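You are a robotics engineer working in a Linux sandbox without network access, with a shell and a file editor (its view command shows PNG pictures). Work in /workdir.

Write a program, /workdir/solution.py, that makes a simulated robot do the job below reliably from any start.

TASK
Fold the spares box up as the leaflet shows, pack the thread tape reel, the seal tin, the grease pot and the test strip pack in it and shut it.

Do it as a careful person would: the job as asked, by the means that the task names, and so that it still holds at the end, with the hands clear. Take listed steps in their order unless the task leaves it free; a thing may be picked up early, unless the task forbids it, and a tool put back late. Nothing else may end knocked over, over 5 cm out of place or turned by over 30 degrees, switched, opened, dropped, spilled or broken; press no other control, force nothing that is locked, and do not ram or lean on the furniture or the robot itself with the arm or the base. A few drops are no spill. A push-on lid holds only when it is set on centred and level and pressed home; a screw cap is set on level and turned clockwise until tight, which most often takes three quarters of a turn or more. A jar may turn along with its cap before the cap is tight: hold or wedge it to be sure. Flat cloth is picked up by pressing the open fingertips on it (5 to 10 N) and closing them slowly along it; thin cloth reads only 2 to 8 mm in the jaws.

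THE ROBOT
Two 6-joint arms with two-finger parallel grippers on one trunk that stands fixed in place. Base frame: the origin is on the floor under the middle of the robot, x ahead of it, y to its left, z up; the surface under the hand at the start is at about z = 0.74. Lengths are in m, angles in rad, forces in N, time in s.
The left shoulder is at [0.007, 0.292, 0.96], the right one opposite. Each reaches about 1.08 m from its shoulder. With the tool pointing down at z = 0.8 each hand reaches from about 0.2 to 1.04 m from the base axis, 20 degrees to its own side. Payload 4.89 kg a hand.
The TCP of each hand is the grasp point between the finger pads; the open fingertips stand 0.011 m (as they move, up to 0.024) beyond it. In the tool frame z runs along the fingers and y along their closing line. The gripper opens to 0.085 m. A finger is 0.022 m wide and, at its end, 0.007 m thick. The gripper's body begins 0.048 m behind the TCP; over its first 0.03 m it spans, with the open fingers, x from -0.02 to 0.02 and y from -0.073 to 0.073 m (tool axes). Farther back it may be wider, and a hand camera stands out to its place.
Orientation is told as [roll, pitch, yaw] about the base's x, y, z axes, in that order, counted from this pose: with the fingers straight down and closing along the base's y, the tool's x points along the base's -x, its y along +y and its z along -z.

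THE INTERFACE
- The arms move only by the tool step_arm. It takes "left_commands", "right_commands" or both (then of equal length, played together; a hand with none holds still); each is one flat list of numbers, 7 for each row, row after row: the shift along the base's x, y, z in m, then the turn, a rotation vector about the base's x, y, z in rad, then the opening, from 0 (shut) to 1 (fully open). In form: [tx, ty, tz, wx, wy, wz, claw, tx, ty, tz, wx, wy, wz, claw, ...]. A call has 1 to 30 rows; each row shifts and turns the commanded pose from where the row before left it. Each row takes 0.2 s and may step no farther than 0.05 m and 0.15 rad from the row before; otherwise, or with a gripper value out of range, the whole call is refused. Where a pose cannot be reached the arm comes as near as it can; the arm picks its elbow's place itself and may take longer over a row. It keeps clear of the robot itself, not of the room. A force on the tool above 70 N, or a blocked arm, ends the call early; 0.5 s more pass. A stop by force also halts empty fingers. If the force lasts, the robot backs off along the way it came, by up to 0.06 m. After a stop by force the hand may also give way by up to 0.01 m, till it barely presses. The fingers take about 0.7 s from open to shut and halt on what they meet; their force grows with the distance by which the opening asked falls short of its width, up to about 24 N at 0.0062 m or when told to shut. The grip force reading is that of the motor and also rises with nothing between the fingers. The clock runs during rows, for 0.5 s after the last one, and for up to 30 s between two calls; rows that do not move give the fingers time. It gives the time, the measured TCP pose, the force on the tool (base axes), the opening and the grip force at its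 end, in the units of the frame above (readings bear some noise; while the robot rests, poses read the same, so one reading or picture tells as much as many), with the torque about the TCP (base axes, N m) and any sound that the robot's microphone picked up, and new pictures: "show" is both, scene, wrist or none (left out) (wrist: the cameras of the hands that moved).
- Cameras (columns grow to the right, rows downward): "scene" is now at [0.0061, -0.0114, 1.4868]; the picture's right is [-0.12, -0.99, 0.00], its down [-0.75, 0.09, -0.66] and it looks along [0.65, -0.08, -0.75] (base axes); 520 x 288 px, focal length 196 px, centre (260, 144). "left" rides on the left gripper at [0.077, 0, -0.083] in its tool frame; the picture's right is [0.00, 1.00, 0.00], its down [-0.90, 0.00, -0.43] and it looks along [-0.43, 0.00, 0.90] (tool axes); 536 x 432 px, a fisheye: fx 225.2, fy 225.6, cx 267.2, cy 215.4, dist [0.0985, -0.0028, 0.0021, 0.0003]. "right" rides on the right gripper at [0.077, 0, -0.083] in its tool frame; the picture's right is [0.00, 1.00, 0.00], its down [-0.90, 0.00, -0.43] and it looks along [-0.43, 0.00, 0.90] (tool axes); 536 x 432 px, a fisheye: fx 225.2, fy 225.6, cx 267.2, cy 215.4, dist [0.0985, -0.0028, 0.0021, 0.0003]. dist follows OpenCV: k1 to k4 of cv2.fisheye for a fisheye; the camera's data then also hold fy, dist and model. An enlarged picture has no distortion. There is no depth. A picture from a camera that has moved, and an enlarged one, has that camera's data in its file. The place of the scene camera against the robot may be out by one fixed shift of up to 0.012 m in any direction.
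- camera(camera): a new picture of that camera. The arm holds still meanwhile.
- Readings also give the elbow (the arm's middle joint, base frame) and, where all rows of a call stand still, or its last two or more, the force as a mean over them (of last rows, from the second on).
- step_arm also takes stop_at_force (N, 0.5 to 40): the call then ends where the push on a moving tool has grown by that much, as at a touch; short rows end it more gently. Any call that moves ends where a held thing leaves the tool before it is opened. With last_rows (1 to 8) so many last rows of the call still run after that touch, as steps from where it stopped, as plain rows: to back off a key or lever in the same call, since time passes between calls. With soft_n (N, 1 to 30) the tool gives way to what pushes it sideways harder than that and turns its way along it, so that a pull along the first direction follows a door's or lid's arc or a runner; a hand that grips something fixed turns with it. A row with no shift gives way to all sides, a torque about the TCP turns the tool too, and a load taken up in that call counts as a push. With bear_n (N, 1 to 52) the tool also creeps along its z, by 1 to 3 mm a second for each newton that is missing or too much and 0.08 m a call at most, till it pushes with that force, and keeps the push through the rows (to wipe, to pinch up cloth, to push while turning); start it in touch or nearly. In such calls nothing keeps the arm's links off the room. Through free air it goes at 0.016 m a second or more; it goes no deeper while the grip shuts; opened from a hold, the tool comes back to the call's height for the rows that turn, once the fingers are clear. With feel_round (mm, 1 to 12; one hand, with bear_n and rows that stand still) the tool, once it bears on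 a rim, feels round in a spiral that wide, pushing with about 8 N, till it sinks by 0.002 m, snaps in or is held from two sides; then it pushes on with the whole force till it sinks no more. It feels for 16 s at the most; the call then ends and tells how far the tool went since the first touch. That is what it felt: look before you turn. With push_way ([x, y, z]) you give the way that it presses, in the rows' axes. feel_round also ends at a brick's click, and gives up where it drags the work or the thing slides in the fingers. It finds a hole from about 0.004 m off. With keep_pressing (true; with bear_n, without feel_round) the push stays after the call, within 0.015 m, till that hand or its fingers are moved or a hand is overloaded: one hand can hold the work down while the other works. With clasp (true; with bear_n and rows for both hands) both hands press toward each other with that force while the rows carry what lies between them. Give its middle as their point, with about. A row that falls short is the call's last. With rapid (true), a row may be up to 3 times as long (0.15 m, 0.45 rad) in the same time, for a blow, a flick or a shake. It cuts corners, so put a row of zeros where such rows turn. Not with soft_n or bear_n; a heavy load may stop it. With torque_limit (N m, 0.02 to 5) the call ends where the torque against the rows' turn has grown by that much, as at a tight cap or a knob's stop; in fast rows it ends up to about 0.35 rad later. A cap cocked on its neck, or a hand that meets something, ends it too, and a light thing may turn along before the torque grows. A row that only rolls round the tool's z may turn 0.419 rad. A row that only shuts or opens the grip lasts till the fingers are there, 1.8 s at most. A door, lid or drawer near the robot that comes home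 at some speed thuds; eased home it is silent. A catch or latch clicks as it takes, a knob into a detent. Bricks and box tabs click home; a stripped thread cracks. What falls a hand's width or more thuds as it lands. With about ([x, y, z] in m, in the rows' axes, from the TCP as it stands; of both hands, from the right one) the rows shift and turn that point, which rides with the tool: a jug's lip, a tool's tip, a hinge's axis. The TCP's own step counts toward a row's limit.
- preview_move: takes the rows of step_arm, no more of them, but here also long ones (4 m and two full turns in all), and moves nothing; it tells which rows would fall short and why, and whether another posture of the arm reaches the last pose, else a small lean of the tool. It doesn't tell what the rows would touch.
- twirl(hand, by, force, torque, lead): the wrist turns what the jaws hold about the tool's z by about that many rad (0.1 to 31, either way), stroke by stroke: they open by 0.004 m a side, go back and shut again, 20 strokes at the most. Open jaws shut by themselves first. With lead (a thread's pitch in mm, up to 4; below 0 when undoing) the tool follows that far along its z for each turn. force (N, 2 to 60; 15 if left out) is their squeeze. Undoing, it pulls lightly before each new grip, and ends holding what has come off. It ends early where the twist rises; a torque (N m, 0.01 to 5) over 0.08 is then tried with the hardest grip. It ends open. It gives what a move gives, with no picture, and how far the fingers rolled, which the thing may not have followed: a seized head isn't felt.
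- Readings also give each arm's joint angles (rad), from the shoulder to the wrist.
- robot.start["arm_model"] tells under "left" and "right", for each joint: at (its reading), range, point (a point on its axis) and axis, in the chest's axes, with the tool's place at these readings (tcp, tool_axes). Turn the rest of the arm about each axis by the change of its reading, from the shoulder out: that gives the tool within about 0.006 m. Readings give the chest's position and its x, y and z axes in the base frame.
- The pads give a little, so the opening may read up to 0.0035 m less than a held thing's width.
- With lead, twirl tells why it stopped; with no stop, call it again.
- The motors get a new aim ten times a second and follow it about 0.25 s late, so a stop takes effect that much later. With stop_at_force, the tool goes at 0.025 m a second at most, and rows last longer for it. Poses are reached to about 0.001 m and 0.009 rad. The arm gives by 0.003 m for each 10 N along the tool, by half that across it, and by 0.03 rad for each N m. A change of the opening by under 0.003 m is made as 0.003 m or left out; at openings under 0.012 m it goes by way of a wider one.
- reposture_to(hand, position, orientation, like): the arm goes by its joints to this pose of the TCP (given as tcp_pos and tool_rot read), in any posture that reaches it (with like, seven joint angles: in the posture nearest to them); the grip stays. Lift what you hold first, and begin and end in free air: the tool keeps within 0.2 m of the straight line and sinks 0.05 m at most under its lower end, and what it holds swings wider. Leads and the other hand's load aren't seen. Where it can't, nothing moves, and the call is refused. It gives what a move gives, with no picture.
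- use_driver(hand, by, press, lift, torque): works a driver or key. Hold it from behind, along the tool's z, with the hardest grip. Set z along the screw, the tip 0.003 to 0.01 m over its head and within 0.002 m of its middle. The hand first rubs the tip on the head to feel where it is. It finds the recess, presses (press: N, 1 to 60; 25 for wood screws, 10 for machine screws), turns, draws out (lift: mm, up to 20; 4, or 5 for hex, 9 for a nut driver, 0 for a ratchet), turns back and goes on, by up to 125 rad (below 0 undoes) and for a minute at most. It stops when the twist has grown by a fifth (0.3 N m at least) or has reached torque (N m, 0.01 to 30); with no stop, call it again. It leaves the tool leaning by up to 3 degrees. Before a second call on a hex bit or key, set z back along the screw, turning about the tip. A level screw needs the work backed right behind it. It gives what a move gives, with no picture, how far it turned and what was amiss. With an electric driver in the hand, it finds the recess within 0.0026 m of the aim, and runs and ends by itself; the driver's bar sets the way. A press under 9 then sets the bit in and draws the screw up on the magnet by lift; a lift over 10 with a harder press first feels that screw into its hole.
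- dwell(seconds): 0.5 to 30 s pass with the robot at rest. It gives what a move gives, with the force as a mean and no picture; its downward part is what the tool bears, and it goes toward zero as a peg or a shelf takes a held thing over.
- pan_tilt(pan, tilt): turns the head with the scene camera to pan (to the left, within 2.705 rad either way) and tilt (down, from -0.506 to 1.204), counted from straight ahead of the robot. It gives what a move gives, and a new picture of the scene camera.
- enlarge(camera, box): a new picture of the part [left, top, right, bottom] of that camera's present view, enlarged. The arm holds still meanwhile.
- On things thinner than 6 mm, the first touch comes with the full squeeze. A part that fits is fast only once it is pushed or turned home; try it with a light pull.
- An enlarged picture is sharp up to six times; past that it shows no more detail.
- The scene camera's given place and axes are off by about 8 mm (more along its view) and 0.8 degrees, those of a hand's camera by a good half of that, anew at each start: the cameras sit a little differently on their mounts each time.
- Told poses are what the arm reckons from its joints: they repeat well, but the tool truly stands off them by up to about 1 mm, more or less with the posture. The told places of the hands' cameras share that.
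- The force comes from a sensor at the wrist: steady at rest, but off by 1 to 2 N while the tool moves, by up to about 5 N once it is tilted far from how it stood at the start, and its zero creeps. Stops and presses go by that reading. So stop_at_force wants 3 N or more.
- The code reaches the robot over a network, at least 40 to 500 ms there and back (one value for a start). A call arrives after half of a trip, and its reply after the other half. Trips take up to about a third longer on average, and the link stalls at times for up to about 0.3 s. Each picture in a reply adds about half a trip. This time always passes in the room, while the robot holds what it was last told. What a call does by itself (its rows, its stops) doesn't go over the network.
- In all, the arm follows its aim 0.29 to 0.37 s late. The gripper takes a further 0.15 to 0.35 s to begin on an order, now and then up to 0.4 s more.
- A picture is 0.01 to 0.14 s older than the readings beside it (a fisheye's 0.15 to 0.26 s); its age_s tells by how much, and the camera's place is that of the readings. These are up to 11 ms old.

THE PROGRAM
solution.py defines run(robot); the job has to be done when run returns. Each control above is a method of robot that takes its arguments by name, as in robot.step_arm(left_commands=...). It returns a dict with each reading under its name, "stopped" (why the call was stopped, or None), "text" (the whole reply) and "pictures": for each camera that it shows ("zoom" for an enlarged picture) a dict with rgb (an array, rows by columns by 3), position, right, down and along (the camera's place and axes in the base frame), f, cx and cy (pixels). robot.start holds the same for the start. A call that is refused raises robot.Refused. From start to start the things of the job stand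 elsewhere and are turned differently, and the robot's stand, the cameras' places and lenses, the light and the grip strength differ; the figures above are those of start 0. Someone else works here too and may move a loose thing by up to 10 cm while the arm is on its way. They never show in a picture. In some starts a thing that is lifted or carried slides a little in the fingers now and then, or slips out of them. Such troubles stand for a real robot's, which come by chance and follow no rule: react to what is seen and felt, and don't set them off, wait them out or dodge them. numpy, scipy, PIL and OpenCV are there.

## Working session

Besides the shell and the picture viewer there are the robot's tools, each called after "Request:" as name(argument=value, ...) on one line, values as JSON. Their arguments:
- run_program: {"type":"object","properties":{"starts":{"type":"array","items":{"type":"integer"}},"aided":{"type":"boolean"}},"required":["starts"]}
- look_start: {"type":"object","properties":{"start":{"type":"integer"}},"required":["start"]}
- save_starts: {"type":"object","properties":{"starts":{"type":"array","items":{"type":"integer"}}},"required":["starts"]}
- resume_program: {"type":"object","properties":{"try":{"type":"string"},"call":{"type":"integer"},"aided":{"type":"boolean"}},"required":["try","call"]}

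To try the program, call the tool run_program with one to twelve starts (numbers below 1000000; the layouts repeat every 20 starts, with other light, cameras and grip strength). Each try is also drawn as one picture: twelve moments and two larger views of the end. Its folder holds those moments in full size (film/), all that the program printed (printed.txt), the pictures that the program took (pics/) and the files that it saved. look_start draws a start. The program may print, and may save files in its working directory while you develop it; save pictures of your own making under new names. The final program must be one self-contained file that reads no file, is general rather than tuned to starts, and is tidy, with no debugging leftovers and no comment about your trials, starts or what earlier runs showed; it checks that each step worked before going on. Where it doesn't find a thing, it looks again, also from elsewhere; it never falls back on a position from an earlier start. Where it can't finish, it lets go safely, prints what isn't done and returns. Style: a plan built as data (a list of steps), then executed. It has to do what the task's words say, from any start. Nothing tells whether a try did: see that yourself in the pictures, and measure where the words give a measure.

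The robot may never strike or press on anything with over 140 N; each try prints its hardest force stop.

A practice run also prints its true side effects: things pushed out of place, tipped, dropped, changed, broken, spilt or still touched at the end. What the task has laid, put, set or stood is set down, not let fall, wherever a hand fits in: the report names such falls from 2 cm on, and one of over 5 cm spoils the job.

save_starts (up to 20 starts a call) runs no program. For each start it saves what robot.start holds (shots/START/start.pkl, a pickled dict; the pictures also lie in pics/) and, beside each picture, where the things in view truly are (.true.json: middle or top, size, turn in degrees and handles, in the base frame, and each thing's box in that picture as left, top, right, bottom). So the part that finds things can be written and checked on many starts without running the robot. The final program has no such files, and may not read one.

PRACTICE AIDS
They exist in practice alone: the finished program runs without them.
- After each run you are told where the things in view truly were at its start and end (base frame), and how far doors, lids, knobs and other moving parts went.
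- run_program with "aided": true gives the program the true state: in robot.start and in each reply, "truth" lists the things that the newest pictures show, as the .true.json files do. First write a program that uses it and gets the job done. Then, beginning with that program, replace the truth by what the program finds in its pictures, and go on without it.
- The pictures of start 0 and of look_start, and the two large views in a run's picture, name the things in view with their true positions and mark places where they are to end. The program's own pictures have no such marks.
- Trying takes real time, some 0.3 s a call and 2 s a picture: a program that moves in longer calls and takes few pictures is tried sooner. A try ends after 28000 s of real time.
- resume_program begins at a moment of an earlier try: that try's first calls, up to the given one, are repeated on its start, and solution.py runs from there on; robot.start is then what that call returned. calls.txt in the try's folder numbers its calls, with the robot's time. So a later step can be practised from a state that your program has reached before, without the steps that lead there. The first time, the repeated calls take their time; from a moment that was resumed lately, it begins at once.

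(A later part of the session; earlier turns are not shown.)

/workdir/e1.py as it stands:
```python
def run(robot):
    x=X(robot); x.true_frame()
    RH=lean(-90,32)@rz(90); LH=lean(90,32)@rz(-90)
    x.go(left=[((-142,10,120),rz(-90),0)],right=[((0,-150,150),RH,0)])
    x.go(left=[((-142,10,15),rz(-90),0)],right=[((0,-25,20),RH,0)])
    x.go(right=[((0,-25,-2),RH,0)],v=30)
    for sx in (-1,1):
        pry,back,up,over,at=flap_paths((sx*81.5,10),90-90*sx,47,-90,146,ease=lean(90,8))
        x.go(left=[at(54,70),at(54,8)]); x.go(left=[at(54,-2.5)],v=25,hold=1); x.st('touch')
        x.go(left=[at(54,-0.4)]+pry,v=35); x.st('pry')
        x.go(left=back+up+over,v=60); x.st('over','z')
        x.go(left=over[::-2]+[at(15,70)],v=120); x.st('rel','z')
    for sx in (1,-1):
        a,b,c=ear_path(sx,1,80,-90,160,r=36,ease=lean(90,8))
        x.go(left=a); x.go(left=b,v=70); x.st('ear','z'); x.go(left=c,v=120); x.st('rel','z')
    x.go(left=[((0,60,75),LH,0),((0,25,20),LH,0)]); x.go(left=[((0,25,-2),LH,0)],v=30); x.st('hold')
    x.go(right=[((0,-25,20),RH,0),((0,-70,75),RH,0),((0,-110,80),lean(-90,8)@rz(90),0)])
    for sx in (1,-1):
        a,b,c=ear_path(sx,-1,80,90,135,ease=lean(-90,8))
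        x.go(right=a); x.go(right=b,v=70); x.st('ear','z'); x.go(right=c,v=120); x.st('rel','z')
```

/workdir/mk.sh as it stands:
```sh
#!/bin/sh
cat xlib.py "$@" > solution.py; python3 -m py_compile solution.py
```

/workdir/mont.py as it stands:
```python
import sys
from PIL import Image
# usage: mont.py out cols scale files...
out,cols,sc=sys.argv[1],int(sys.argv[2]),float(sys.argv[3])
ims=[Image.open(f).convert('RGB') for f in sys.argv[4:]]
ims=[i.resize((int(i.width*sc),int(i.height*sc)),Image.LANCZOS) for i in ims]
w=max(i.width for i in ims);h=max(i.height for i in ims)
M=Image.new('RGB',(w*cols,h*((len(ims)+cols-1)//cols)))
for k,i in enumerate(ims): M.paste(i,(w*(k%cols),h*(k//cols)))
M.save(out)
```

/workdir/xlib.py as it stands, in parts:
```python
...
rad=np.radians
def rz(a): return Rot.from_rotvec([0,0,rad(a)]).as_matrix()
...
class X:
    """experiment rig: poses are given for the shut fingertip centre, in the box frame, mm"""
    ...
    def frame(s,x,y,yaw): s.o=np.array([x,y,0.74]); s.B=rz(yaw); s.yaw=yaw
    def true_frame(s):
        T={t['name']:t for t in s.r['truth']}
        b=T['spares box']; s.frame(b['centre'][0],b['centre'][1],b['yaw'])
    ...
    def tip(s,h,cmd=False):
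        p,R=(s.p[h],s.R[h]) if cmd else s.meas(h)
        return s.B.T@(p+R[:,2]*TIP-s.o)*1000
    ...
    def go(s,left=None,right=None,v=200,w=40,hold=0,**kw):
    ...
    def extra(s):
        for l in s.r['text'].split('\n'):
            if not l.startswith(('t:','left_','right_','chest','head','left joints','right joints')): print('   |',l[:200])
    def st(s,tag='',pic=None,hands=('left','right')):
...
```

Request:
run_program(starts=[9], aided=true)

```text
start 9: the program ran to its end; ended at 80 s after 40 calls; force stops 0; side effects: sb box is still touched; picture: runs/009_start9/film.png
truly, at the start (base frame, m): spares box middle [0.627, 0.001, 0.741], turned 0.0 degrees; thread tape reel middle [0.667, -0.489, 0.752], turned 63.0 degrees; spares box inside top [0.627, 0.002, 0.743], turned 0.0 degrees; seal tin middle [0.709, -0.404, 0.753], turned 63.0 degrees; grease pot middle [0.577, -0.445, 0.753], turned 63.0 degrees; test strip pack middle [0.615, -0.357, 0.752], turned 63.0 degrees; spares box left side middle [0.522, 0.001, 0.741], turned to -0.0 degrees (shut 90.0, open 0.0); spares box left front ear middle [0.522, -0.096, 0.741], turned to -0.0 degrees (shut 90.0, open 0.0); spares box left back ear middle [0.523, 0.096, 0.741], turned to 0.0 degrees (shut 90.0, open 0.0); spares box front wall middle [0.627, -0.095, 0.741], turned to -0.0 degrees (shut 90.0, open 0.0); spares box wall top middle [0.627, -0.121, 0.741], turned to -0.0 degrees (shut 90.0, open 0.0); spares box inner wall middle [0.626, -0.148, 0.741], turned to 0.0 degrees (shut 90.0, open 0.0); spares box back wall middle [0.628, 0.096, 0.741], turned to -0.0 degrees (shut 90.0, open 0.0); spares box left lid wing middle [0.533, 0.189, 0.741], turned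 to 0.0 degrees (shut 90.0, open 0.0); spares box right side middle [0.732, 0.0, 0.741], turned to -0.0 degrees (shut 90.0, open 0.0); spares box right front ear middle [0.732, -0.097, 0.741], turned to -0.0 degrees (shut 90.0, open 0.0)
truly, at the end (base frame, m): spares box middle [0.627, 0.001, 0.741], turned 0.0 degrees; thread tape reel middle [0.667, -0.489, 0.752], turned 63.0 degrees; spares box inside top [0.627, 0.002, 0.743], turned 0.0 degrees; seal tin middle [0.709, -0.404, 0.753], turned 63.0 degrees; grease pot middle [0.577, -0.445, 0.753], turned 63.0 degrees; test strip pack middle [0.615, -0.357, 0.752], turned 63.0 degrees; spares box back wall middle [0.627, 0.096, 0.741], turned to 0.0 degrees (shut 90.0, open 0.0); spares box right back ear middle [0.699, 0.071, 0.776], turned to 86.9 degrees (shut 90.0, open 0.0); spares box right side middle [0.722, 0.001, 0.761], turned to 56.4 degrees (shut 90.0, open 0.0); spares box front wall middle [0.628, -0.095, 0.742], turned to 0.0 degrees (shut 90.0, open 0.0); spares box wall top middle [0.628, -0.122, 0.742], turned to -0.0 degrees (shut 90.0, open 0.0); spares box left front ear middle [0.523, -0.098, 0.742], turned to 0.0 degrees (shut 90.0, open 0.0); spares box left side middle [0.522, 0.0, 0.742], turned to 2.2 degrees (shut 90.0, open 0.0); spares box left back ear middle [0.522, 0.094, 0.742], turned to 0.0 degrees (shut 90.0, open 0.0); spares box inner wall middle [0.628, -0.148, 0.742], turned to -0.0 degrees (shut 90.0, open 0.0); spares box right front ear middle [0.7, -0.078, 0.776], turned to 68.3 degrees (shut 90.0, open 0.0)
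truly, parts that move: spares box left side turns from 90 (shut) to 0 (open) degrees: -0 at the start, -0 to 2.2 on the way, 2.2 at the end; spares box left front ear turns from 90 (shut) to 0 (open) degrees: -0 at the start, -0 to -0 on the way, 0 at the end; spares box left back ear turns from 90 (shut) to 0 (open) degrees: 0 at the start, 0 to 0 on the way, 0 at the end; spares box front wall turns from 90 (shut) to 0 (open) degrees: -0 at the start, -0 to -0 on the way, 0 at the end; spares box wall top turns from 90 (shut) to 0 (open) degrees: -0 at the start, -0 to -0 on the way, -0 at the end; spares box inner wall turns from 90 (shut) to 0 (open) degrees: 0 at the start, 0 to 0 on the way, -0 at the end; spares box back wall turns from 90 (shut) to 0 (open) degrees: -0 at the start, -0 to -0 on the way, 0 at the end; spares box left lid wing turns from 90 (shut) to 0 (open) degrees: 0 at the start, 0 to 0 on the way, 0 at the end
touch t11 L[-142.5,10.0,0.0] F[0.6,0.6,4.4] R[0.4,-25.5,8.3] F[-7.4,-3.5,25.9] box[0,0,1] 0 tilt0
pry t14 L[-120.0,10.1,27.5] F[0.4,1.1,-0.1] R[2.3,-25.7,8.4] F[-0.7,-1.4,24.5] LS=2 box[3,0,1] -1 tilt0
over t19 L[-59.2,10.3,22.9] F[0.1,0.7,0.8] R[2.3,-25.7,8.4] F[-1.1,-1.2,24.7] LS=2 box[3,0,1] -1 tilt0
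rel t21 L[-102.9,10.7,70.4] F[0.2,0.7,-0.1] R[2.3,-25.6,8.4] F[-1.0,-1.2,24.5] LS=2 box[3,0,1] -1 tilt0
touch t26 L[142.8,10.4,0.1] F[-1.5,1.2,5.3] R[2.3,-25.6,8.4] F[-0.3,-1.1,24.3] LS=2 box[3,0,1] -1 tilt0
pry t29 L[122.9,11.4,29.9] F[8.0,1.3,1.7] R[0.9,-25.8,8.4] F[-5.1,-2.9,25.8] LS=2 RS=39 box[1,0,1] 0 tilt0
over t34 L[61.2,10.5,25.6] F[4.1,0.2,4.9] R[0.3,-26.4,8.3] F[-6.8,-3.6,26.3] LS=2 RS=136 RFE=-2 RBE=-2 box[-1,-1,1] 1 tilt0
rel t37 L[103.6,10.7,70.0] F[0.9,0.4,0.7] R[0.5,-26.3,8.3] F[-6.6,-3.9,26.1] LS=2 RS=72 RFE=-1 RBE=-1 box[-1,-1,1] 1 tilt0
ear t44 L[59.4,38.2,9.3] F[0.2,1.2,0.7] R[0.5,-26.2,8.3] F[-5.9,-3.1,26.1] LS=2 RS=67 RFE=-1 RBE=159 box[-1,-1,1] 1 tilt0
rel t47 L[44.7,71.0,74.8] F[0.1,0.4,0.7] R[0.6,-26.2,8.3] F[-5.6,-3.2,25.3] LS=2 RS=66 RFE=-1 RBE=87 box[-1,-1,1] 1 tilt0
ear t53 L[-59.3,37.7,9.7] F[0.7,0.4,0.5] R[0.8,-26.1,8.3] F[-4.8,-3.4,25.9] LS=2 RS=66 RFE=-1 RBE=87 box[0,0,1] 1 tilt0
rel t56 L[-45.1,71.1,74.4] F[-0.4,0.5,1.2] R[0.8,-26.1,8.3] F[-4.6,-3.5,25.6] LS=2 RS=66 RFE=-1 RBE=87 box[0,0,1] 1 tilt0
hold t60 L[0.2,25.5,8.1] F[-5.0,1.6,23.7] R[0.9,-26.0,8.3] F[-4.0,-3.2,24.9] LS=2 RS=66 RFE=-1 RBE=87 box[0,0,1] 1 tilt0
ear t67 L[0.6,25.5,8.1] F[-5.2,1.1,24.3] R[44.4,-49.8,9.3] F[-0.1,-1.4,0.1] LS=2 RS=71 RFE=131 RBE=87 box[0,0,1] 1 tilt0
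rel t70 L[0.7,25.5,8.1] F[-4.8,1.4,24.3] R[42.7,-80.8,74.2] F[-0.2,-0.2,1.0] LS=2 RS=56 RFE=68 RBE=87 box[0,0,1] 0 tilt0
ear t76 L[0.7,25.5,8.1] F[-4.2,0.9,24.2] R[-46.0,-49.5,8.9] F[0.0,-0.2,0.3] LS=2 RS=56 RFE=68 RBE=87 box[0,0,1] 0 tilt0
rel t79 L[0.8,25.4,8.1] F[-4.1,1.3,24.4] R[-44.0,-80.6,74.6] F[0.3,0.1,0.6] LS=2 RS=56 RFE=68 RBE=87 box[0,0,1] 0 tilt0
```

```bash
cd /workdir; cat > p1.py <<'E'
def lean(az,t): return Rot.from_rotvec(rad(t)*np.array([-np.sin(rad(az)),np.cos(rad(az)),0])).as_matrix()
c=lambda a:np.cos(rad(a)); s=lambda a:np.sin(rad(a)); Z=np.array([0,0,1.])
def F(x,h): return x.B.T@np.array(x.r[h+'_contact_force'])
def mk_at(H,az,spin):
    e=np.array([c(az),s(az),0]); H=np.array([*H,0])
    def at(d,z,t=0,extra=np.eye(3)):
        R=extra@lean(az,t); return (H+e*d+Z*z+R@e*7,R@rz(spin),0)
    return at,e
def pry(x,h,H,az,w,spin,push=10,top=42):
    at,e=mk_at(H,az,spin); go=lambda p,**k:x.go(**{h:p},**k)
    go([at(w+8,70),at(w+8,8)],hold=2); f0=F(x,h)
    go([at(w+8,-2.5)],v=25,hold=1); z0=x.tip(h)[2]; fz=(F(x,h)-f0)[2]
    r=w-4; log=[]
    for k in range(3):
        go([at(w+8,z0-0.2)]*(k==0)+[at(r,z0-0.2)],v=30,hold=2); f=(F(x,h)-f0)@e; log.append((round(r,1),round(float(f),1),round(float(x.tip(h)[2]-z0),1)))
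        if f>push*0.8: break
        r-=min(4,float(push-f)/1.7)
    edge=(x.tip(h)-at(0,0)[0])@e
    go([at(r*c(a)+2*s(a),z0+1.8+r*s(a)-2*c(a)) for a in np.arange(7,top+1,7)],v=30,hold=2)
    x.st(f'pry z0={z0:.1f} fz={fz:.1f} {log} edge={edge:.1f} f={(F(x,h)-f0)@e:.1f}',hands=())
    return at,r,z0,edge
def fold(x,h,H,az,w,spin,end,ease=np.eye(3),push=10):
    at,r,z0,edge=pry(x,h,H,az,w,spin,push); go=lambda p,**k:x.go(**{h:p},**k)
    back=[at(w+5,r*s(35)),at(w+5,z0+1.5,8)]
    k=w*0.23
    up=[at(w-6,z0+1.5,8)]*2+[at((w-5)*c(a)+1.5*s(a),1.5+w*s(a)-k,8) for a in (20,30,40,50,60,70,80)]
    over=[at((w-k)*c(a)+1.5*s(a),1.5+(w-k)*s(a)-1.5*c(a),8,ease) for a in np.linspace(90,end,6)]
    go(back+up+over,v=60); x.st('over','z',(h,))
    go(over[::-2]+[at(w*.6,w*.75,8,ease),at(w*.6,70,8)],v=120); x.st('rel',None,())
def ear_path(sx,sy,side,spin,end,r=40,z=9,ease=np.eye(3)):
    up=np.array([sx*c(side),0,s(side)]); inw=np.array([-sx*s(side),0,c(side)]); al=np.array([0,sy,0.])
    H=np.array([sx*81.5,sy*68,1.5])+up*6; R=ease@rz(spin)
    def at(a,dz=0):
        d=al*c(a)+inw*s(a); n=al*s(a)-inw*c(a)
        p=H+d*r+n*(1.5+11*abs(n@R[:,0])+7*abs(n@R[:,1])); p[2]=z+dz; return (p,R,0)
    p0=at(0)[0]+[sx*22,0,0]; b=0.62*(end-13)-22
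    return [(p0+[0,0,65],R,0),(p0,R,0)],[at(a) for a in np.linspace(0,end,10)],[at(a) for a in np.linspace(end,b,5)[1:]]+[at(b,65)]
E
python3 - <<'E'
s=open('e1.py').read()
a=s.index("        pry,back"); b=s.index("    for sx in (1,-1)")
s=s[:a]+"        fold(x,'left',(sx*81.5,10),90-90*sx,47,-90,148,ease=lean(90,8))\n"+s[b:]
s=s.replace("x.st('ear','z')","x.st('ear',None,())").replace("x.st('rel','z')","x.st('rel','z',())").replace('a,b,c=','a,b,d=').replace('=c,v','=d,v')
open('e1.py','w').write(s)
E
./mk.sh p1.py e1.py
```

```text
(no output)
```

Request:
run_program(starts=[9], aided=true)

```text
start 9: the program ran to its end; ended at 85 s after 37 calls; force stops 0; side effects: sb box is still touched; picture: runs/010_start9/film.png
truly, at the start (base frame, m): spares box middle [0.627, 0.001, 0.741], turned 0.0 degrees; thread tape reel middle [0.667, -0.489, 0.752], turned 63.0 degrees; spares box inside top [0.627, 0.002, 0.743], turned 0.0 degrees; seal tin middle [0.709, -0.404, 0.753], turned 63.0 degrees; grease pot middle [0.577, -0.445, 0.753], turned 63.0 degrees; test strip pack middle [0.615, -0.357, 0.752], turned 63.0 degrees; spares box left side middle [0.522, 0.001, 0.741], turned to -0.0 degrees (shut 90.0, open 0.0); spares box left front ear middle [0.522, -0.096, 0.741], turned to -0.0 degrees (shut 90.0, open 0.0); spares box left back ear middle [0.523, 0.096, 0.741], turned to 0.0 degrees (shut 90.0, open 0.0); spares box front wall middle [0.627, -0.095, 0.741], turned to -0.0 degrees (shut 90.0, open 0.0); spares box wall top middle [0.627, -0.121, 0.741], turned to -0.0 degrees (shut 90.0, open 0.0); spares box inner wall middle [0.626, -0.148, 0.741], turned to 0.0 degrees (shut 90.0, open 0.0); spares box back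 wall middle [0.628, 0.096, 0.741], turned to -0.0 degrees (shut 90.0, open 0.0); spares box left lid wing middle [0.533, 0.189, 0.741], turned to 0.0 degrees (shut 90.0, open 0.0); spares box right side middle [0.732, 0.0, 0.741], turned to -0.0 degrees (shut 90.0, open 0.0); spares box right front ear middle [0.732, -0.097, 0.741], turned to -0.0 degrees (shut 90.0, open 0.0)
truly, at the end (base frame, m): spares box middle [0.629, 0.001, 0.741], turned 0.0 degrees; thread tape reel middle [0.667, -0.489, 0.752], turned 63.0 degrees; spares box inside top [0.629, 0.002, 0.743], turned 0.0 degrees; seal tin middle [0.709, -0.404, 0.753], turned 63.0 degrees; grease pot middle [0.577, -0.445, 0.753], turned 63.0 degrees; test strip pack middle [0.615, -0.357, 0.752], turned 63.0 degrees; spares box back wall middle [0.629, 0.096, 0.741], turned to 0.0 degrees (shut 90.0, open 0.0); spares box left front ear middle [0.565, -0.078, 0.773], turned to 68.5 degrees (shut 90.0, open 0.0); spares box right back ear middle [0.694, 0.072, 0.772], turned to 82.4 degrees (shut 90.0, open 0.0); spares box left back ear middle [0.564, 0.073, 0.773], turned to 80.8 degrees (shut 90.0, open 0.0); spares box right side middle [0.718, 0.0, 0.764], turned to 70.7 degrees (shut 90.0, open 0.0); spares box left side middle [0.539, 0.001, 0.764], turned to 69.7 degrees (shut 90.0, open 0.0); spares box front wall middle [0.629, -0.095, 0.742], turned to 0.0 degrees (shut 90.0, open 0.0); spares box wall top middle [0.629, -0.122, 0.742], turned to -0.0 degrees (shut 90.0, open 0.0); spares box inner wall middle [0.629, -0.148, 0.742], turned to -0.0 degrees (shut 90.0, open 0.0); spares box right front ear middle [0.693, -0.079, 0.773], turned to 67.1 degrees (shut 90.0, open 0.0)
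truly, parts that move: spares box left side turns from 90 (shut) to 0 (open) degrees: -0 at the start, -0 to 135.7 on the way, 69.7 at the end; spares box left front ear turns from 90 (shut) to 0 (open) degrees: -0 at the start, -2.5 to 134.4 on the way, 68.5 at the end; spares box left back ear turns from 90 (shut) to 0 (open) degrees: 0 at the start, -2.4 to 157 on the way, 80.8 at the end; spares box front wall turns from 90 (shut) to 0 (open) degrees: -0 at the start, -0 to -0 on the way, 0 at the end; spares box wall top turns from 90 (shut) to 0 (open) degrees: -0 at the start, -0 to -0 on the way, -0 at the end; spares box inner wall turns from 90 (shut) to 0 (open) degrees: 0 at the start, 0 to 0 on the way, -0 at the end; spares box back wall turns from 90 (shut) to 0 (open) degrees: -0 at the start, -0 to -0 on the way, 0 at the end; spares box left lid wing turns from 90 (shut) to 0 (open) degrees: 0 at the start, 0 to 0 on the way, 0 at the end
pry z0=0.0 fz=3.4 [(43, 4.7, 0.1), (39.9, 8.5, -0.1)] edge=43.1 f=0.5 t18 LS=4 box[3,-1,1] -1 tilt0
over t22 L[-58.6,10.0,24.3] F[-2.9,0.8,6.6] LS=136 LFE=-2 LBE=-2 box[5,-1,1] -1 tilt0
rel t26 LS=72 LFE=-1 LBE=-1 box[5,-1,1] -1 tilt0
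pry z0=-0.2 fz=4.1 [(43, 10.5, 1.2)] edge=47.7 f=-0.1 t36 LS=72 RS=11 LFE=-1 LBE=-1 box[3,0,1] -1 tilt0
over t41 L[61.2,11.0,25.1] F[3.9,1.4,7.9] LS=72 RS=137 LFE=-1 RFE=-5 LBE=-1 RBE=-5 box[0,0,1] 0 tilt0
rel t44 LS=72 RS=73 LFE=-1 RFE=-1 LBE=-1 RBE=-1 box[0,0,1] 0 tilt0
ear t49 LS=72 RS=69 LFE=-1 RFE=-1 RBE=159 box[0,0,1] 0 tilt0
rel t52 LS=72 RS=69 LFE=-1 RFE=-1 RBE=82 box[0,0,1] 0 tilt0
ear t58 LS=68 RS=69 LFE=-1 RFE=-1 LBE=157 RBE=82 box[0,0,1] 0 tilt0
rel t60 LS=68 RS=69 LFE=-1 RFE=-1 LBE=81 RBE=82 box[1,0,1] 0 tilt0
hold t65 L[0.1,25.0,8.2] F[-8.3,2.5,24.9] R[0.7,-25.7,8.2] F[-3.1,-3.1,24.2] LS=68 RS=69 LFE=-1 RFE=-1 LBE=81 RBE=82 box[1,0,1] 0 tilt0
ear t72 LS=68 RS=73 LFE=-1 RFE=131 LBE=81 RBE=82 box[1,0,1] 0 tilt0
rel t76 LS=68 RS=71 RFE=67 LBE=81 RBE=82 box[2,0,1] 0 tilt0
ear t82 LS=71 RS=71 LFE=134 RFE=67 LBE=81 RBE=82 box[2,0,1] 0 tilt0
rel t84 LS=70 RS=71 LFE=68 RFE=67 LBE=81 RBE=82 box[2,0,1] 0 tilt0
```

```bash
cd /workdir
cat > last.sh <<'E'
#!/bin/sh
# montage of pictures of the newest run: last.sh cols scale [glob] [sed range]
R=$(ls -d runs/* | tail -1); python3 mont.py v/a.png $1 $2 $(ls $R/pics/*${3:-zoom}.png | sed -n "${4:-1,\$}p")
E
chmod +x last.sh
cat > e2.py <<'E'
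def run(robot):
    x=X(robot); x.frame(0.629,0.001,0); h='right'; go=lambda p,**k:x.go(right=p,**k); H=(h,)
    at,r,z0,edge=pry(x,h,(0,-120),-90,49.5,0,push=9)
    x.st('pry','z',H)
    go([at(56,r*s(35)),at(56,z0+1.5,8)],v=60); x.st('rel','z',H)
    at,e=mk_at((0,-71.5),-90,0)
    go([at(95,1.5,8),at(93,8,12),at(87,20,25),at(75,30,40)],v=50); x.st('lift','z',H)
    go([at(60,28,40)],v=50); x.st('in',None,H)
    go([at(45,26,40)],v=50); x.st('in','z',H)
    go([at(28,26,40)],v=50); x.st('in',None,H)
    go([at(14,33,30),at(1,36,20)],v=50); x.st('up','z',H)
    go([at(2,60,15),at(0,85,10)],v=50); x.st('slide','z',H)
    go([at(-20,80,10)],v=50); x.st('over',None,H)
    go([at(-35,65,10)],v=50); x.st('over','z,left',H)
E
./mk.sh p1.py e2.py
```

```text
(no output)
```

Request:
resume_program(try="010_start9", call=37, aided=true)

```text
start 9: the program ran to its end; ended at 117 s after 22 calls; force stops 0; side effects: sb box is still touched; picture: runs/011_start9/film.png
truly, at the start (base frame, m): spares box middle [0.627, 0.001, 0.741], turned 0.0 degrees; thread tape reel middle [0.667, -0.489, 0.752], turned 63.0 degrees; spares box inside top [0.627, 0.002, 0.743], turned 0.0 degrees; seal tin middle [0.709, -0.404, 0.753], turned 63.0 degrees; grease pot middle [0.577, -0.445, 0.753], turned 63.0 degrees; test strip pack middle [0.615, -0.357, 0.752], turned 63.0 degrees; spares box left side middle [0.522, 0.001, 0.741], turned to -0.0 degrees (shut 90.0, open 0.0); spares box left front ear middle [0.522, -0.096, 0.741], turned to -0.0 degrees (shut 90.0, open 0.0); spares box left back ear middle [0.523, 0.096, 0.741], turned to 0.0 degrees (shut 90.0, open 0.0); spares box front wall middle [0.627, -0.095, 0.741], turned to -0.0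 degrees (shut 90.0, open 0.0); spares box wall top middle [0.627, -0.121, 0.741], turned to -0.0 degrees (shut 90.0, open 0.0); spares box inner wall middle [0.626, -0.148, 0.741], turned to 0.0 degrees (shut 90.0, open 0.0); spares box back wall middle [0.628, 0.096, 0.741], turned to -0.0 degrees (shut 90.0, open 0.0); spares box left lid wing middle [0.533, 0.189, 0.741], turned to 0.0 degrees (shut 90.0, open 0.0); spares box right side middle [0.732, 0.0, 0.741], turned to -0.0 degrees (shut 90.0, open 0.0); spares box right front ear middle [0.732, -0.097, 0.741], turned to -0.0 degrees (shut 90.0, open 0.0)
truly, at the end (base frame, m): spares box middle [0.63, 0.002, 0.741], turned 0.0 degrees; spares box inside top [0.63, 0.004, 0.743], turned 0.0 degrees; seal tin middle [0.709, -0.404, 0.753], turned 63.0 degrees; grease pot middle [0.577, -0.445, 0.753], turned 63.0 degrees; test strip pack middle [0.615, -0.357, 0.752], turned 63.0 degrees; spares box back wall middle [0.63, 0.097, 0.741], turned to 0.0 degrees (shut 90.0, open 0.0); spares box right back ear middle [0.694, 0.074, 0.772], turned to 82.4 degrees (shut 90.0, open 0.0); spares box left back ear middle [0.565, 0.075, 0.773], turned to 80.8 degrees (shut 90.0, open 0.0); spares box left front ear middle [0.566, -0.077, 0.773], turned to 68.5 degrees (shut 90.0, open 0.0); spares box right front ear middle [0.694, -0.078, 0.773], turned to 67.1 degrees (shut 90.0, open 0.0); spares box front wall middle [0.63, -0.093, 0.742], turned to 0.9 degrees (shut 90.0, open 0.0); spares box right side middle [0.719, 0.002, 0.764], turned to 70.7 degrees (shut 90.0, open 0.0); spares box left side middle [0.54, 0.002, 0.764], turned to 69.7 degrees (shut 90.0, open 0.0); spares box inner wall middle [0.63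, -0.13, 0.765], turned to 65.1 degrees (shut 90.0, open 0.0); spares box wall top middle [0.63, -0.12, 0.743], turned to 5.9 degrees (shut 90.0, open 0.0); spares box lid middle [0.63, 0.187, 0.742], turned to -0.0 degrees (shut 90.0, open 0.0)
truly, parts that move: spares box left side turns from 90 (shut) to 0 (open) degrees: -0 at the start, -0 to 135.7 on the way, 69.7 at the end; spares box left front ear turns from 90 (shut) to 0 (open) degrees: -0 at the start, -2.5 to 134.4 on the way, 68.5 at the end; spares box left back ear turns from 90 (shut) to 0 (open) degrees: 0 at the start, -2.4 to 157 on the way, 80.8 at the end; spares box front wall turns from 90 (shut) to 0 (open) degrees: -0 at the start, -0.1 to 4.4 on the way, 0.9 at the end; spares box wall top turns from 90 (shut) to 0 (open) degrees: -0 at the start, -0 to 19.5 on the way, 5.9 at the end; spares box inner wall turns from 90 (shut) to 0 (open) degrees: 0 at the start, 0 to 120.9 on the way, 65.1 at the end; spares box back wall turns from 90 (shut) to 0 (open) degrees: -0 at the start, -0 to -0 on the way, 0 at the end; spares box left lid wing turns from 90 (shut) to 0 (open) degrees: 0 at the start, 0 to 0 on the way, 0 at the end
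pry z0=0.1 fz=6.6 [(45.5, 9.7, 0.0)] edge=48.7 f=10.1 t96 LS=70 RS=71 LFE=68 RFE=67 LBE=81 RBE=82 FW=4 WT=17 IW=15 box[0,0,1] 0 tilt0
pry t96 R[0.0,-166.0,32.1] F[0.5,-10.6,3.0] LS=70 RS=71 LFE=68 RFE=67 LBE=81 RBE=82 FW=4 WT=17 IW=15 box[0,0,1] 0 tilt0
rel t99 R[0.2,-182.2,0.9] F[-0.1,-0.1,0.6] LS=70 RS=71 LFE=68 RFE=67 LBE=81 RBE=82 WT=3 box[0,0,1] 0 tilt0
lift t102 R[0.3,-155.6,28.3] F[-1.4,-10.5,8.2] LS=70 RS=71 LFE=68 RFE=67 LBE=81 RBE=82 WT=19 IW=28 box[1,1,1] 0 tilt0
in t103 R[0.5,-142.8,34.5] F[-9.2,-17.9,29.6] LS=70 RS=71 LFE=68 RFE=67 LBE=81 RBE=82 WT=2 IW=65 box[1,1,1] 0 tilt0
in t105 R[0.6,-123.0,21.8] F[-1.4,-4.9,5.1] LS=70 RS=71 LFE=68 RFE=67 LBE=81 RBE=82 WT=16 IW=86 box[1,1,1] 0 tilt0
in t107 R[0.4,-106.5,22.0] F[-0.1,-6.4,4.5] LS=70 RS=71 LFE=73 RFE=73 LBE=81 RBE=82 FW=4 WT=16 IW=121 box[1,1,1] 0 tilt0
up t109 R[-0.0,-78.9,33.6] F[0.6,-0.3,1.0] LS=70 RS=71 LFE=68 RFE=67 LBE=81 RBE=82 FW=1 WT=6 IW=65 box[1,1,1] 0 tilt0
slide t112 R[-0.3,-78.0,84.2] F[-0.4,0.1,0.7] LS=70 RS=71 LFE=68 RFE=67 LBE=81 RBE=82 FW=1 WT=6 IW=65 box[1,1,1] 0 tilt0
over t114 R[0.1,-58.3,78.9] F[-0.2,-0.1,0.8] LS=70 RS=71 LFE=68 RFE=67 LBE=81 RBE=82 FW=1 WT=6 IW=65 box[1,1,1] 0 tilt0
over t115 R[0.2,-42.7,63.7] F[0.0,-0.9,0.9] LS=70 RS=71 LFE=68 RFE=67 LBE=81 RBE=82 FW=1 WT=6 IW=65 box[1,1,1] 0 tilt0
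```

```bash
cd /workdir; ./last.sh 3 1
```

```text
(no output)
```

View /workdir/v/a.png

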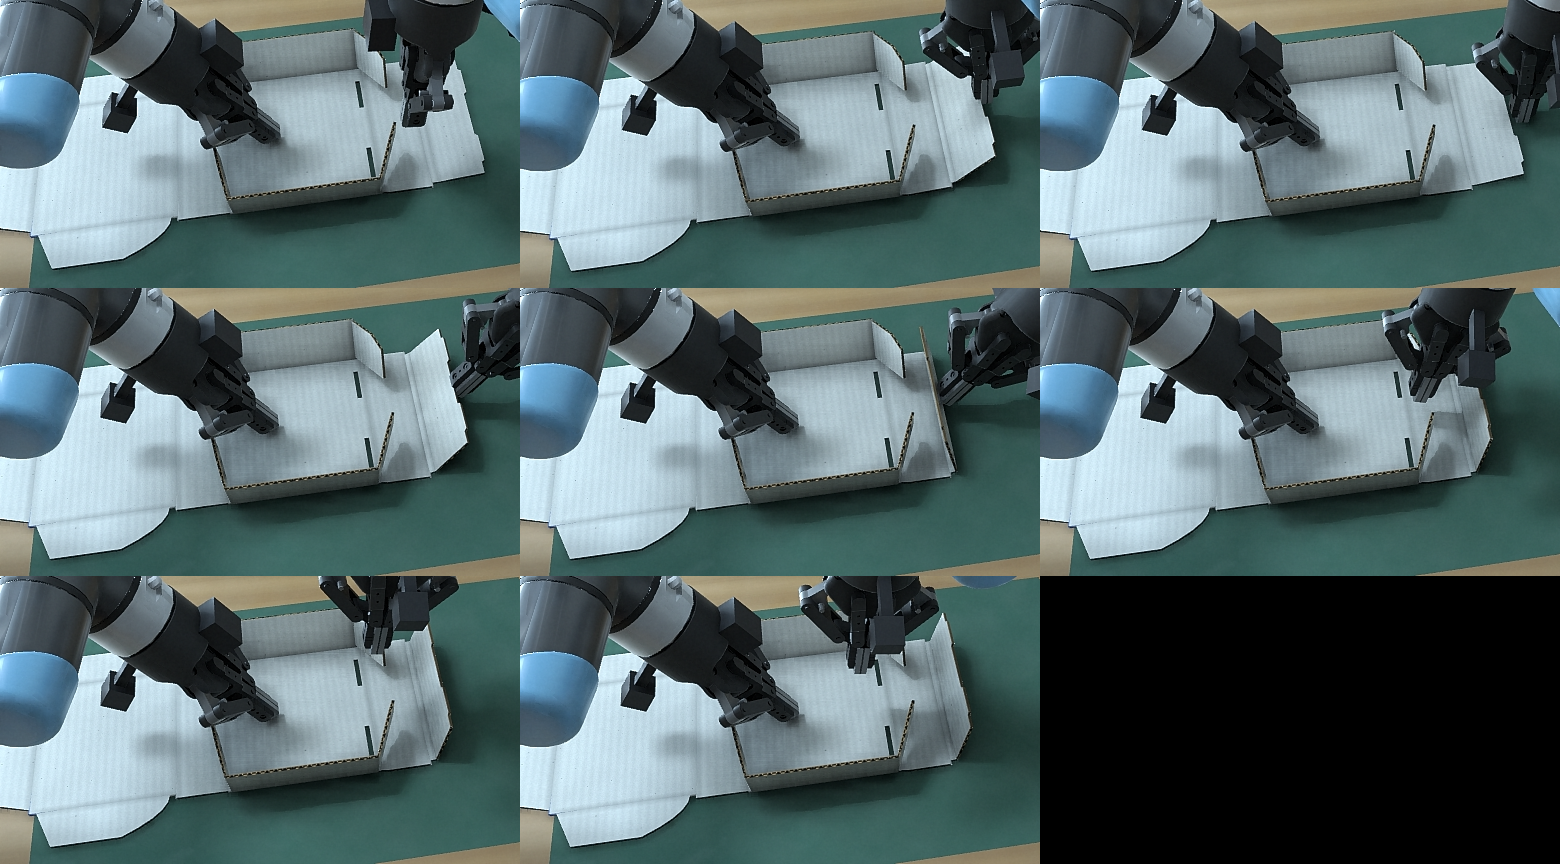

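```bash
cd /workdir; cat >> p1.py <<'E'
def short(o): return (57.0-np.sqrt(57.15**2-(o/2-5.1)**2))*13/13.8
def jaw(d,z,o):
    # inner finger's inner face at d outside the front crease, tips at z, opening o
    return ((0,-71.5-d-o/2,z-short(o)),np.eye(3),o/85)
E
cat > e2.py <<'E'
def run(robot):
    x=X(robot); x.frame(0.629,0.001,0); h='right'; go=lambda p,**k:x.go(right=p,**k); H=(h,)
    at,r,z0,edge=pry(x,h,(0,-71.5),-90,96.5,0,push=10,top=35)
    x.st('pry','z',H)
    go([at(100,r*s(33)),at(104,z0+1.5,12)],v=80); x.st('rel',None,H)
    go([at(92,1.5,12)]*2+[at(93*c(a),1.5+96*s(a)-14,12) for a in (12,20,30,40,50)],v=60); x.st('50','z',H)
    go([at(93*c(a),1.5+96*s(a)-14,12) for a in (60,70,80,90,97)],v=60); x.st('90','z',H)
    go([at(30,78,12),at(70,60,12),jaw(85,62,60)],v=100,hold=4); x.st('rel',None,H)
    go([jaw(60,66,60),jaw(35,78,60),jaw(8,84,60),jaw(-10,80,60)],v=60); x.st('push','z',H)
    for q in ((-24,68,60),(-32,51,60),(-32,38,60),(-32,36,46),(-31,34,32),(-30,26,31),(-20,18,21),(-14,16,15),(-8.5,15,10)):
        go([jaw(*q)],v=40,hold=2); x.st(str(q),'z' if q[1] in(51,34,18,15) else None,H); print('      ',x.r['right_opening'],x.r['right_grip_force'])
    go([jaw(-16,15,25)],hold=3); go([jaw(-16,80,25)]); x.st('end','z',H)
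E
./mk.sh p1.py e2.py
```

```text
(no output)
```

Request:
resume_program(try="010_start9", call=37, aided=true)

```text
start 9: the program ran to its end; ended at 136 s after 30 calls; force stops 0; side effects: sb box is still touched; picture: runs/012_start9/film.png
truly, at the start (base frame, m): spares box middle [0.627, 0.001, 0.741], turned 0.0 degrees; thread tape reel middle [0.667, -0.489, 0.752], turned 63.0 degrees; spares box inside top [0.627, 0.002, 0.743], turned 0.0 degrees; seal tin middle [0.709, -0.404, 0.753], turned 63.0 degrees; grease pot middle [0.577, -0.445, 0.753], turned 63.0 degrees; test strip pack middle [0.615, -0.357, 0.752], turned 63.0 degrees; spares box left side middle [0.522, 0.001, 0.741], turned to -0.0 degrees (shut 90.0, open 0.0); spares box left front ear middle [0.522, -0.096, 0.741], turned to -0.0 degrees (shut 90.0, open 0.0); spares box left back ear middle [0.523, 0.096, 0.741], turned to 0.0 degrees (shut 90.0, open 0.0); spares box front wall middle [0.627, -0.095, 0.741], turned to -0.0 degrees (shut 90.0, open 0.0); spares box wall top middle [0.627, -0.121, 0.741], turned to -0.0 degrees (shut 90.0, open 0.0); spares box inner wall middle [0.626, -0.148, 0.741], turned to 0.0 degrees (shut 90.0, open 0.0); spares box back wall middle [0.628, 0.096, 0.741], turned to -0.0 degrees (shut 90.0, open 0.0); spares box left lid wing middle [0.533, 0.189, 0.741], turned to 0.0 degrees (shut 90.0, open 0.0); spares box right side middle [0.732, 0.0, 0.741], turned to -0.0 degrees (shut 90.0, open 0.0); spares box right front ear middle [0.732, -0.097, 0.741], turned to -0.0 degrees (shut 90.0, open 0.0)
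truly, at the end (base frame, m): spares box middle [0.63, 0.001, 0.741], turned 0.0 degrees; thread tape reel middle [0.667, -0.489, 0.752], turned 63.0 degrees; spares box inside top [0.63, 0.003, 0.743], turned 0.0 degrees; seal tin middle [0.709, -0.404, 0.753], turned 63.0 degrees; grease pot middle [0.577, -0.445, 0.753], turned 63.0 degrees; test strip pack middle [0.615, -0.357, 0.752], turned 63.0 degrees; spares box back wall middle [0.631, 0.097, 0.742], turned to 0.0 degrees (shut 90.0, open 0.0); spares box right back ear middle [0.695, 0.073, 0.772], turned to 82.4 degrees (shut 90.0, open 0.0); spares box left back ear middle [0.565, 0.074, 0.773], turned to 80.8 degrees (shut 90.0, open 0.0); spares box left front ear middle [0.566, -0.077, 0.773], turned to 68.4 degrees (shut 90.0, open 0.0); spares box right front ear middle [0.694, -0.078, 0.773], turned to 67.1 degrees (shut 90.0, open 0.0); spares box right side middle [0.719, 0.001, 0.764], turned to 70.7 degrees (shut 90.0, open 0.0); spares box left side middle [0.54, 0.002, 0.764], turned to 69.7 degrees (shut 90.0, open 0.0); spares box front wall middle [0.63, -0.094, 0.742], turned to 0.4 degrees (shut 90.0, open 0.0); spares box wall top middle [0.63, -0.121, 0.742], turned to 10.2 degrees (shut 90.0, open 0.0); spares box inner wall middle [0.629, -0.147, 0.747], turned to -0.1 degrees (shut 90.0, open 0.0)
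truly, parts that move: spares box left side turns from 90 (shut) to 0 (open) degrees: -0 at the start, -0 to 69.7 on the way, 69.7 at the end; spares box left front ear turns from 90 (shut) to 0 (open) degrees: -0 at the start, -0 to 68.5 on the way, 68.4 at the end; spares box left back ear turns from 90 (shut) to 0 (open) degrees: 0 at the start, 0 to 80.8 on the way, 80.8 at the end; spares box front wall turns from 90 (shut) to 0 (open) degrees: -0 at the start, -0 to 0.8 on the way, 0.4 at the end; spares box wall top turns from 90 (shut) to 0 (open) degrees: -0 at the start, -0.1 to 10.2 on the way, 10.2 at the end; spares box inner wall turns from 90 (shut) to 0 (open) degrees: 0 at the start, -0.1 to 0.1 on the way, -0.1 at the end; spares box back wall turns from 90 (shut) to 0 (open) degrees: -0 at the start, -0 to -0 on the way, 0 at the end; spares box left lid wing turns from 90 (shut) to 0 (open) degrees: 0 at the start, 0 to 0 on the way, 0 at the end
pry z0=0.1 fz=6.9 [(92.5, 12.3, 0.3)] edge=96.1 f=0.2 t96 LS=70 RS=71 LFE=68 RFE=67 LBE=81 RBE=82 FW=1 box[1,0,1] 0 tilt0
pry t96 R[0.3,-154.9,53.5] F[0.4,-0.9,0.0] LS=70 RS=71 LFE=68 RFE=67 LBE=81 RBE=82 FW=1 box[1,0,1] 0 tilt0
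rel t100 R[-0.1,-181.9,0.8] F[0.4,0.4,2.1] LS=70 RS=71 LFE=68 RFE=67 LBE=81 RBE=82 FW=1 box[1,0,1] 0 tilt0
50 t103 R[-0.2,-137.9,59.6] F[0.4,-0.4,0.6] LS=70 RS=71 LFE=68 RFE=67 LBE=81 RBE=82 WT=10 box[1,1,1] 0 tilt0
90 t106 R[-0.0,-66.6,81.1] F[0.0,-0.3,0.9] LS=70 RS=71 LFE=68 RFE=67 LBE=81 RBE=82 WT=10 box[1,1,1] 0 tilt0
rel t110 R[0.1,-186.8,56.9] F[0.1,0.3,0.0] LS=70 RS=71 LFE=68 RFE=67 LBE=81 RBE=82 WT=10 box[1,1,1] 0 tilt0
push t114 R[0.0,-91.2,74.7] F[0.6,-0.3,0.0] LS=70 RS=71 LFE=68 RFE=67 LBE=81 RBE=82 WT=10 box[1,1,1] 0 tilt0
(-24, 68, 60) t116 R[-0.2,-77.3,62.4] F[0.7,-1.1,0.2] LS=70 RS=71 LFE=68 RFE=67 LBE=81 RBE=82 WT=10 box[1,1,1] 0 tilt0
       0.0599 0.1
(-32, 51, 60) t118 R[0.0,-69.5,45.1] F[0.4,-0.6,0.5] LS=70 RS=71 LFE=68 RFE=67 LBE=81 RBE=82 WT=10 box[1,1,1] 0 tilt0
       0.0599 0.1
(-32, 38, 60) t121 R[-0.6,-69.5,32.3] F[-0.3,-0.1,0.8] LS=70 RS=71 LFE=68 RFE=67 LBE=81 RBE=82 WT=10 box[1,1,1] 0 tilt0
       0.0599 0.1
(-32, 36, 46) t122 R[-0.2,-62.8,33.0] F[0.8,-0.9,0.0] LS=70 RS=71 LFE=68 RFE=67 LBE=81 RBE=82 WT=10 box[1,1,1] 0 tilt0
       0.0459 0.0
(-31, 34, 32) t124 R[0.6,-56.5,32.9] F[0.2,-0.5,0.2] LS=70 RS=71 LFE=68 RFE=67 LBE=81 RBE=82 WT=10 box[1,1,1] 0 tilt0
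       0.0321 0.0
(-30, 26, 31) t126 R[-0.3,-56.6,25.2] F[0.1,0.2,0.9] LS=70 RS=71 LFE=68 RFE=67 LBE=81 RBE=82 WT=10 box[1,1,1] 0 tilt0
       0.0321 0.1
(-20, 18, 21) t128 R[0.5,-62.1,17.6] F[0.1,-0.6,0.4] LS=70 RS=71 LFE=68 RFE=67 LBE=81 RBE=82 WT=10 box[1,1,1] 0 tilt0
       0.0213 0.1
(-14, 16, 15) t130 R[0.3,-65.1,15.9] F[1.2,0.0,0.7] LS=70 RS=71 LFE=68 RFE=67 LBE=81 RBE=82 WT=10 box[1,1,1] 0 tilt0
       0.0151 0.0
(-8.5, 15, 10) t132 R[0.4,-68.4,14.6] F[1.2,0.3,0.0] LS=70 RS=71 LFE=68 RFE=67 LBE=81 RBE=82 WT=10 box[1,0,1] 0 tilt0
       0.01 0.2
end t135 R[-0.5,-68.4,79.0] F[0.6,-0.4,-0.1] LS=70 RS=71 LFE=68 RFE=67 LBE=81 RBE=82 WT=10 box[1,0,1] 0 tilt0
```

```bash
cd /workdir; ./last.sh 3 1 zoom 2,10
```

```text
(no output)
```

View /workdir/v/a.png

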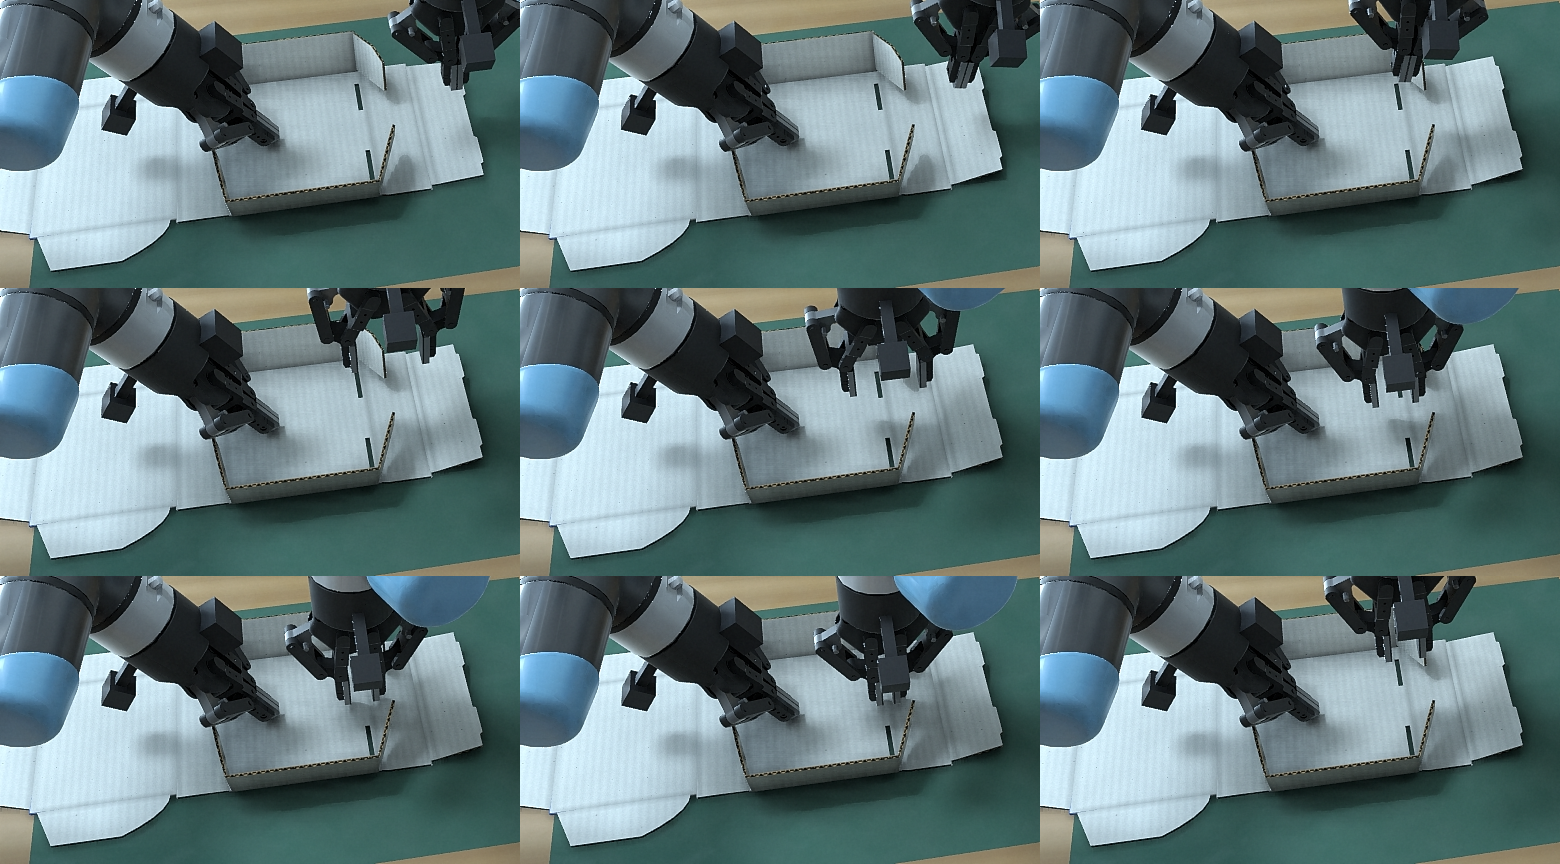

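```bash
cd /workdir; cp e1.py e_sides.py; cp e2.py e_front.py; cat > e3.py <<'E'
def ang(x,n): return [t['now'] for t in x.r['truth'] if t['name']=='spares box '+n][0]
def run(robot):
    x=X(robot); x.true_frame(); h='left'; go=lambda p,**k:x.go(left=p,**k)
    RH=lean(-90,32)@rz(90)
    x.go(left=[((-142,0,120),rz(-90),0)],right=[((0,-150,150),RH,0)])
    x.go(left=[((-145,0,15),rz(-90),0)],right=[((-20,0,20),RH,0)])
    x.go(right=[((-20,0,-7),RH,0)],v=30); x.st('hold')
    for spin,half,t,push,v in ((-90,7,0,4,30),(-90,7,0,6.5,30),(-90,7,0,9,30),(-90,7,0,6.5,10),(-90,7,0,6.5,100),(-90,7,-4,6.5,30),(-90,7,3,6.5,30),(0,11,0,4,30),(0,11,0,6.5,30),(0,11,0,9,30),(0,11,-3,6.5,30)):
        R=lean(180,t); at=lambda d,z:(np.array([-81.5-d,0,z])+R@[-half,0,0],R@rz(spin),0)
        zz=max(0,2*half*s(t))
        go([at(53,10),at(53,zz-1)],v=60); f0=F(x,h)
        go([at(47-push,zz-1)],v=30,hold=1); p0=x.tip(h)+R@[half,0,0]; f1=F(x,h)-f0
        go([at(47-push-0.6,zz+7)],v=v); p1=x.tip(h)+R@[half,0,0]; a1=ang(x,'left side'); f2=F(x,h)
        go([at(47-push-0.6,zz+7)],hold=5); a2=ang(x,'left side')
        go([at(47-push,zz),at(53,zz),at(53,10)],v=40); a3=ang(x,'left side')
        print(spin,t,push,v,f'edge {-81.5-p0[0]:.1f} z0 {p0[2]:.1f} N {f1[0]:.1f} | z1 {p1[2]:.1f} card {47*s(a1):.1f} later {47*s(a2):.1f} F {np.round(f2,1)} rest {a3}')
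    x.st('end')
E
./mk.sh p1.py e3.py
```

```text
(no output)
```

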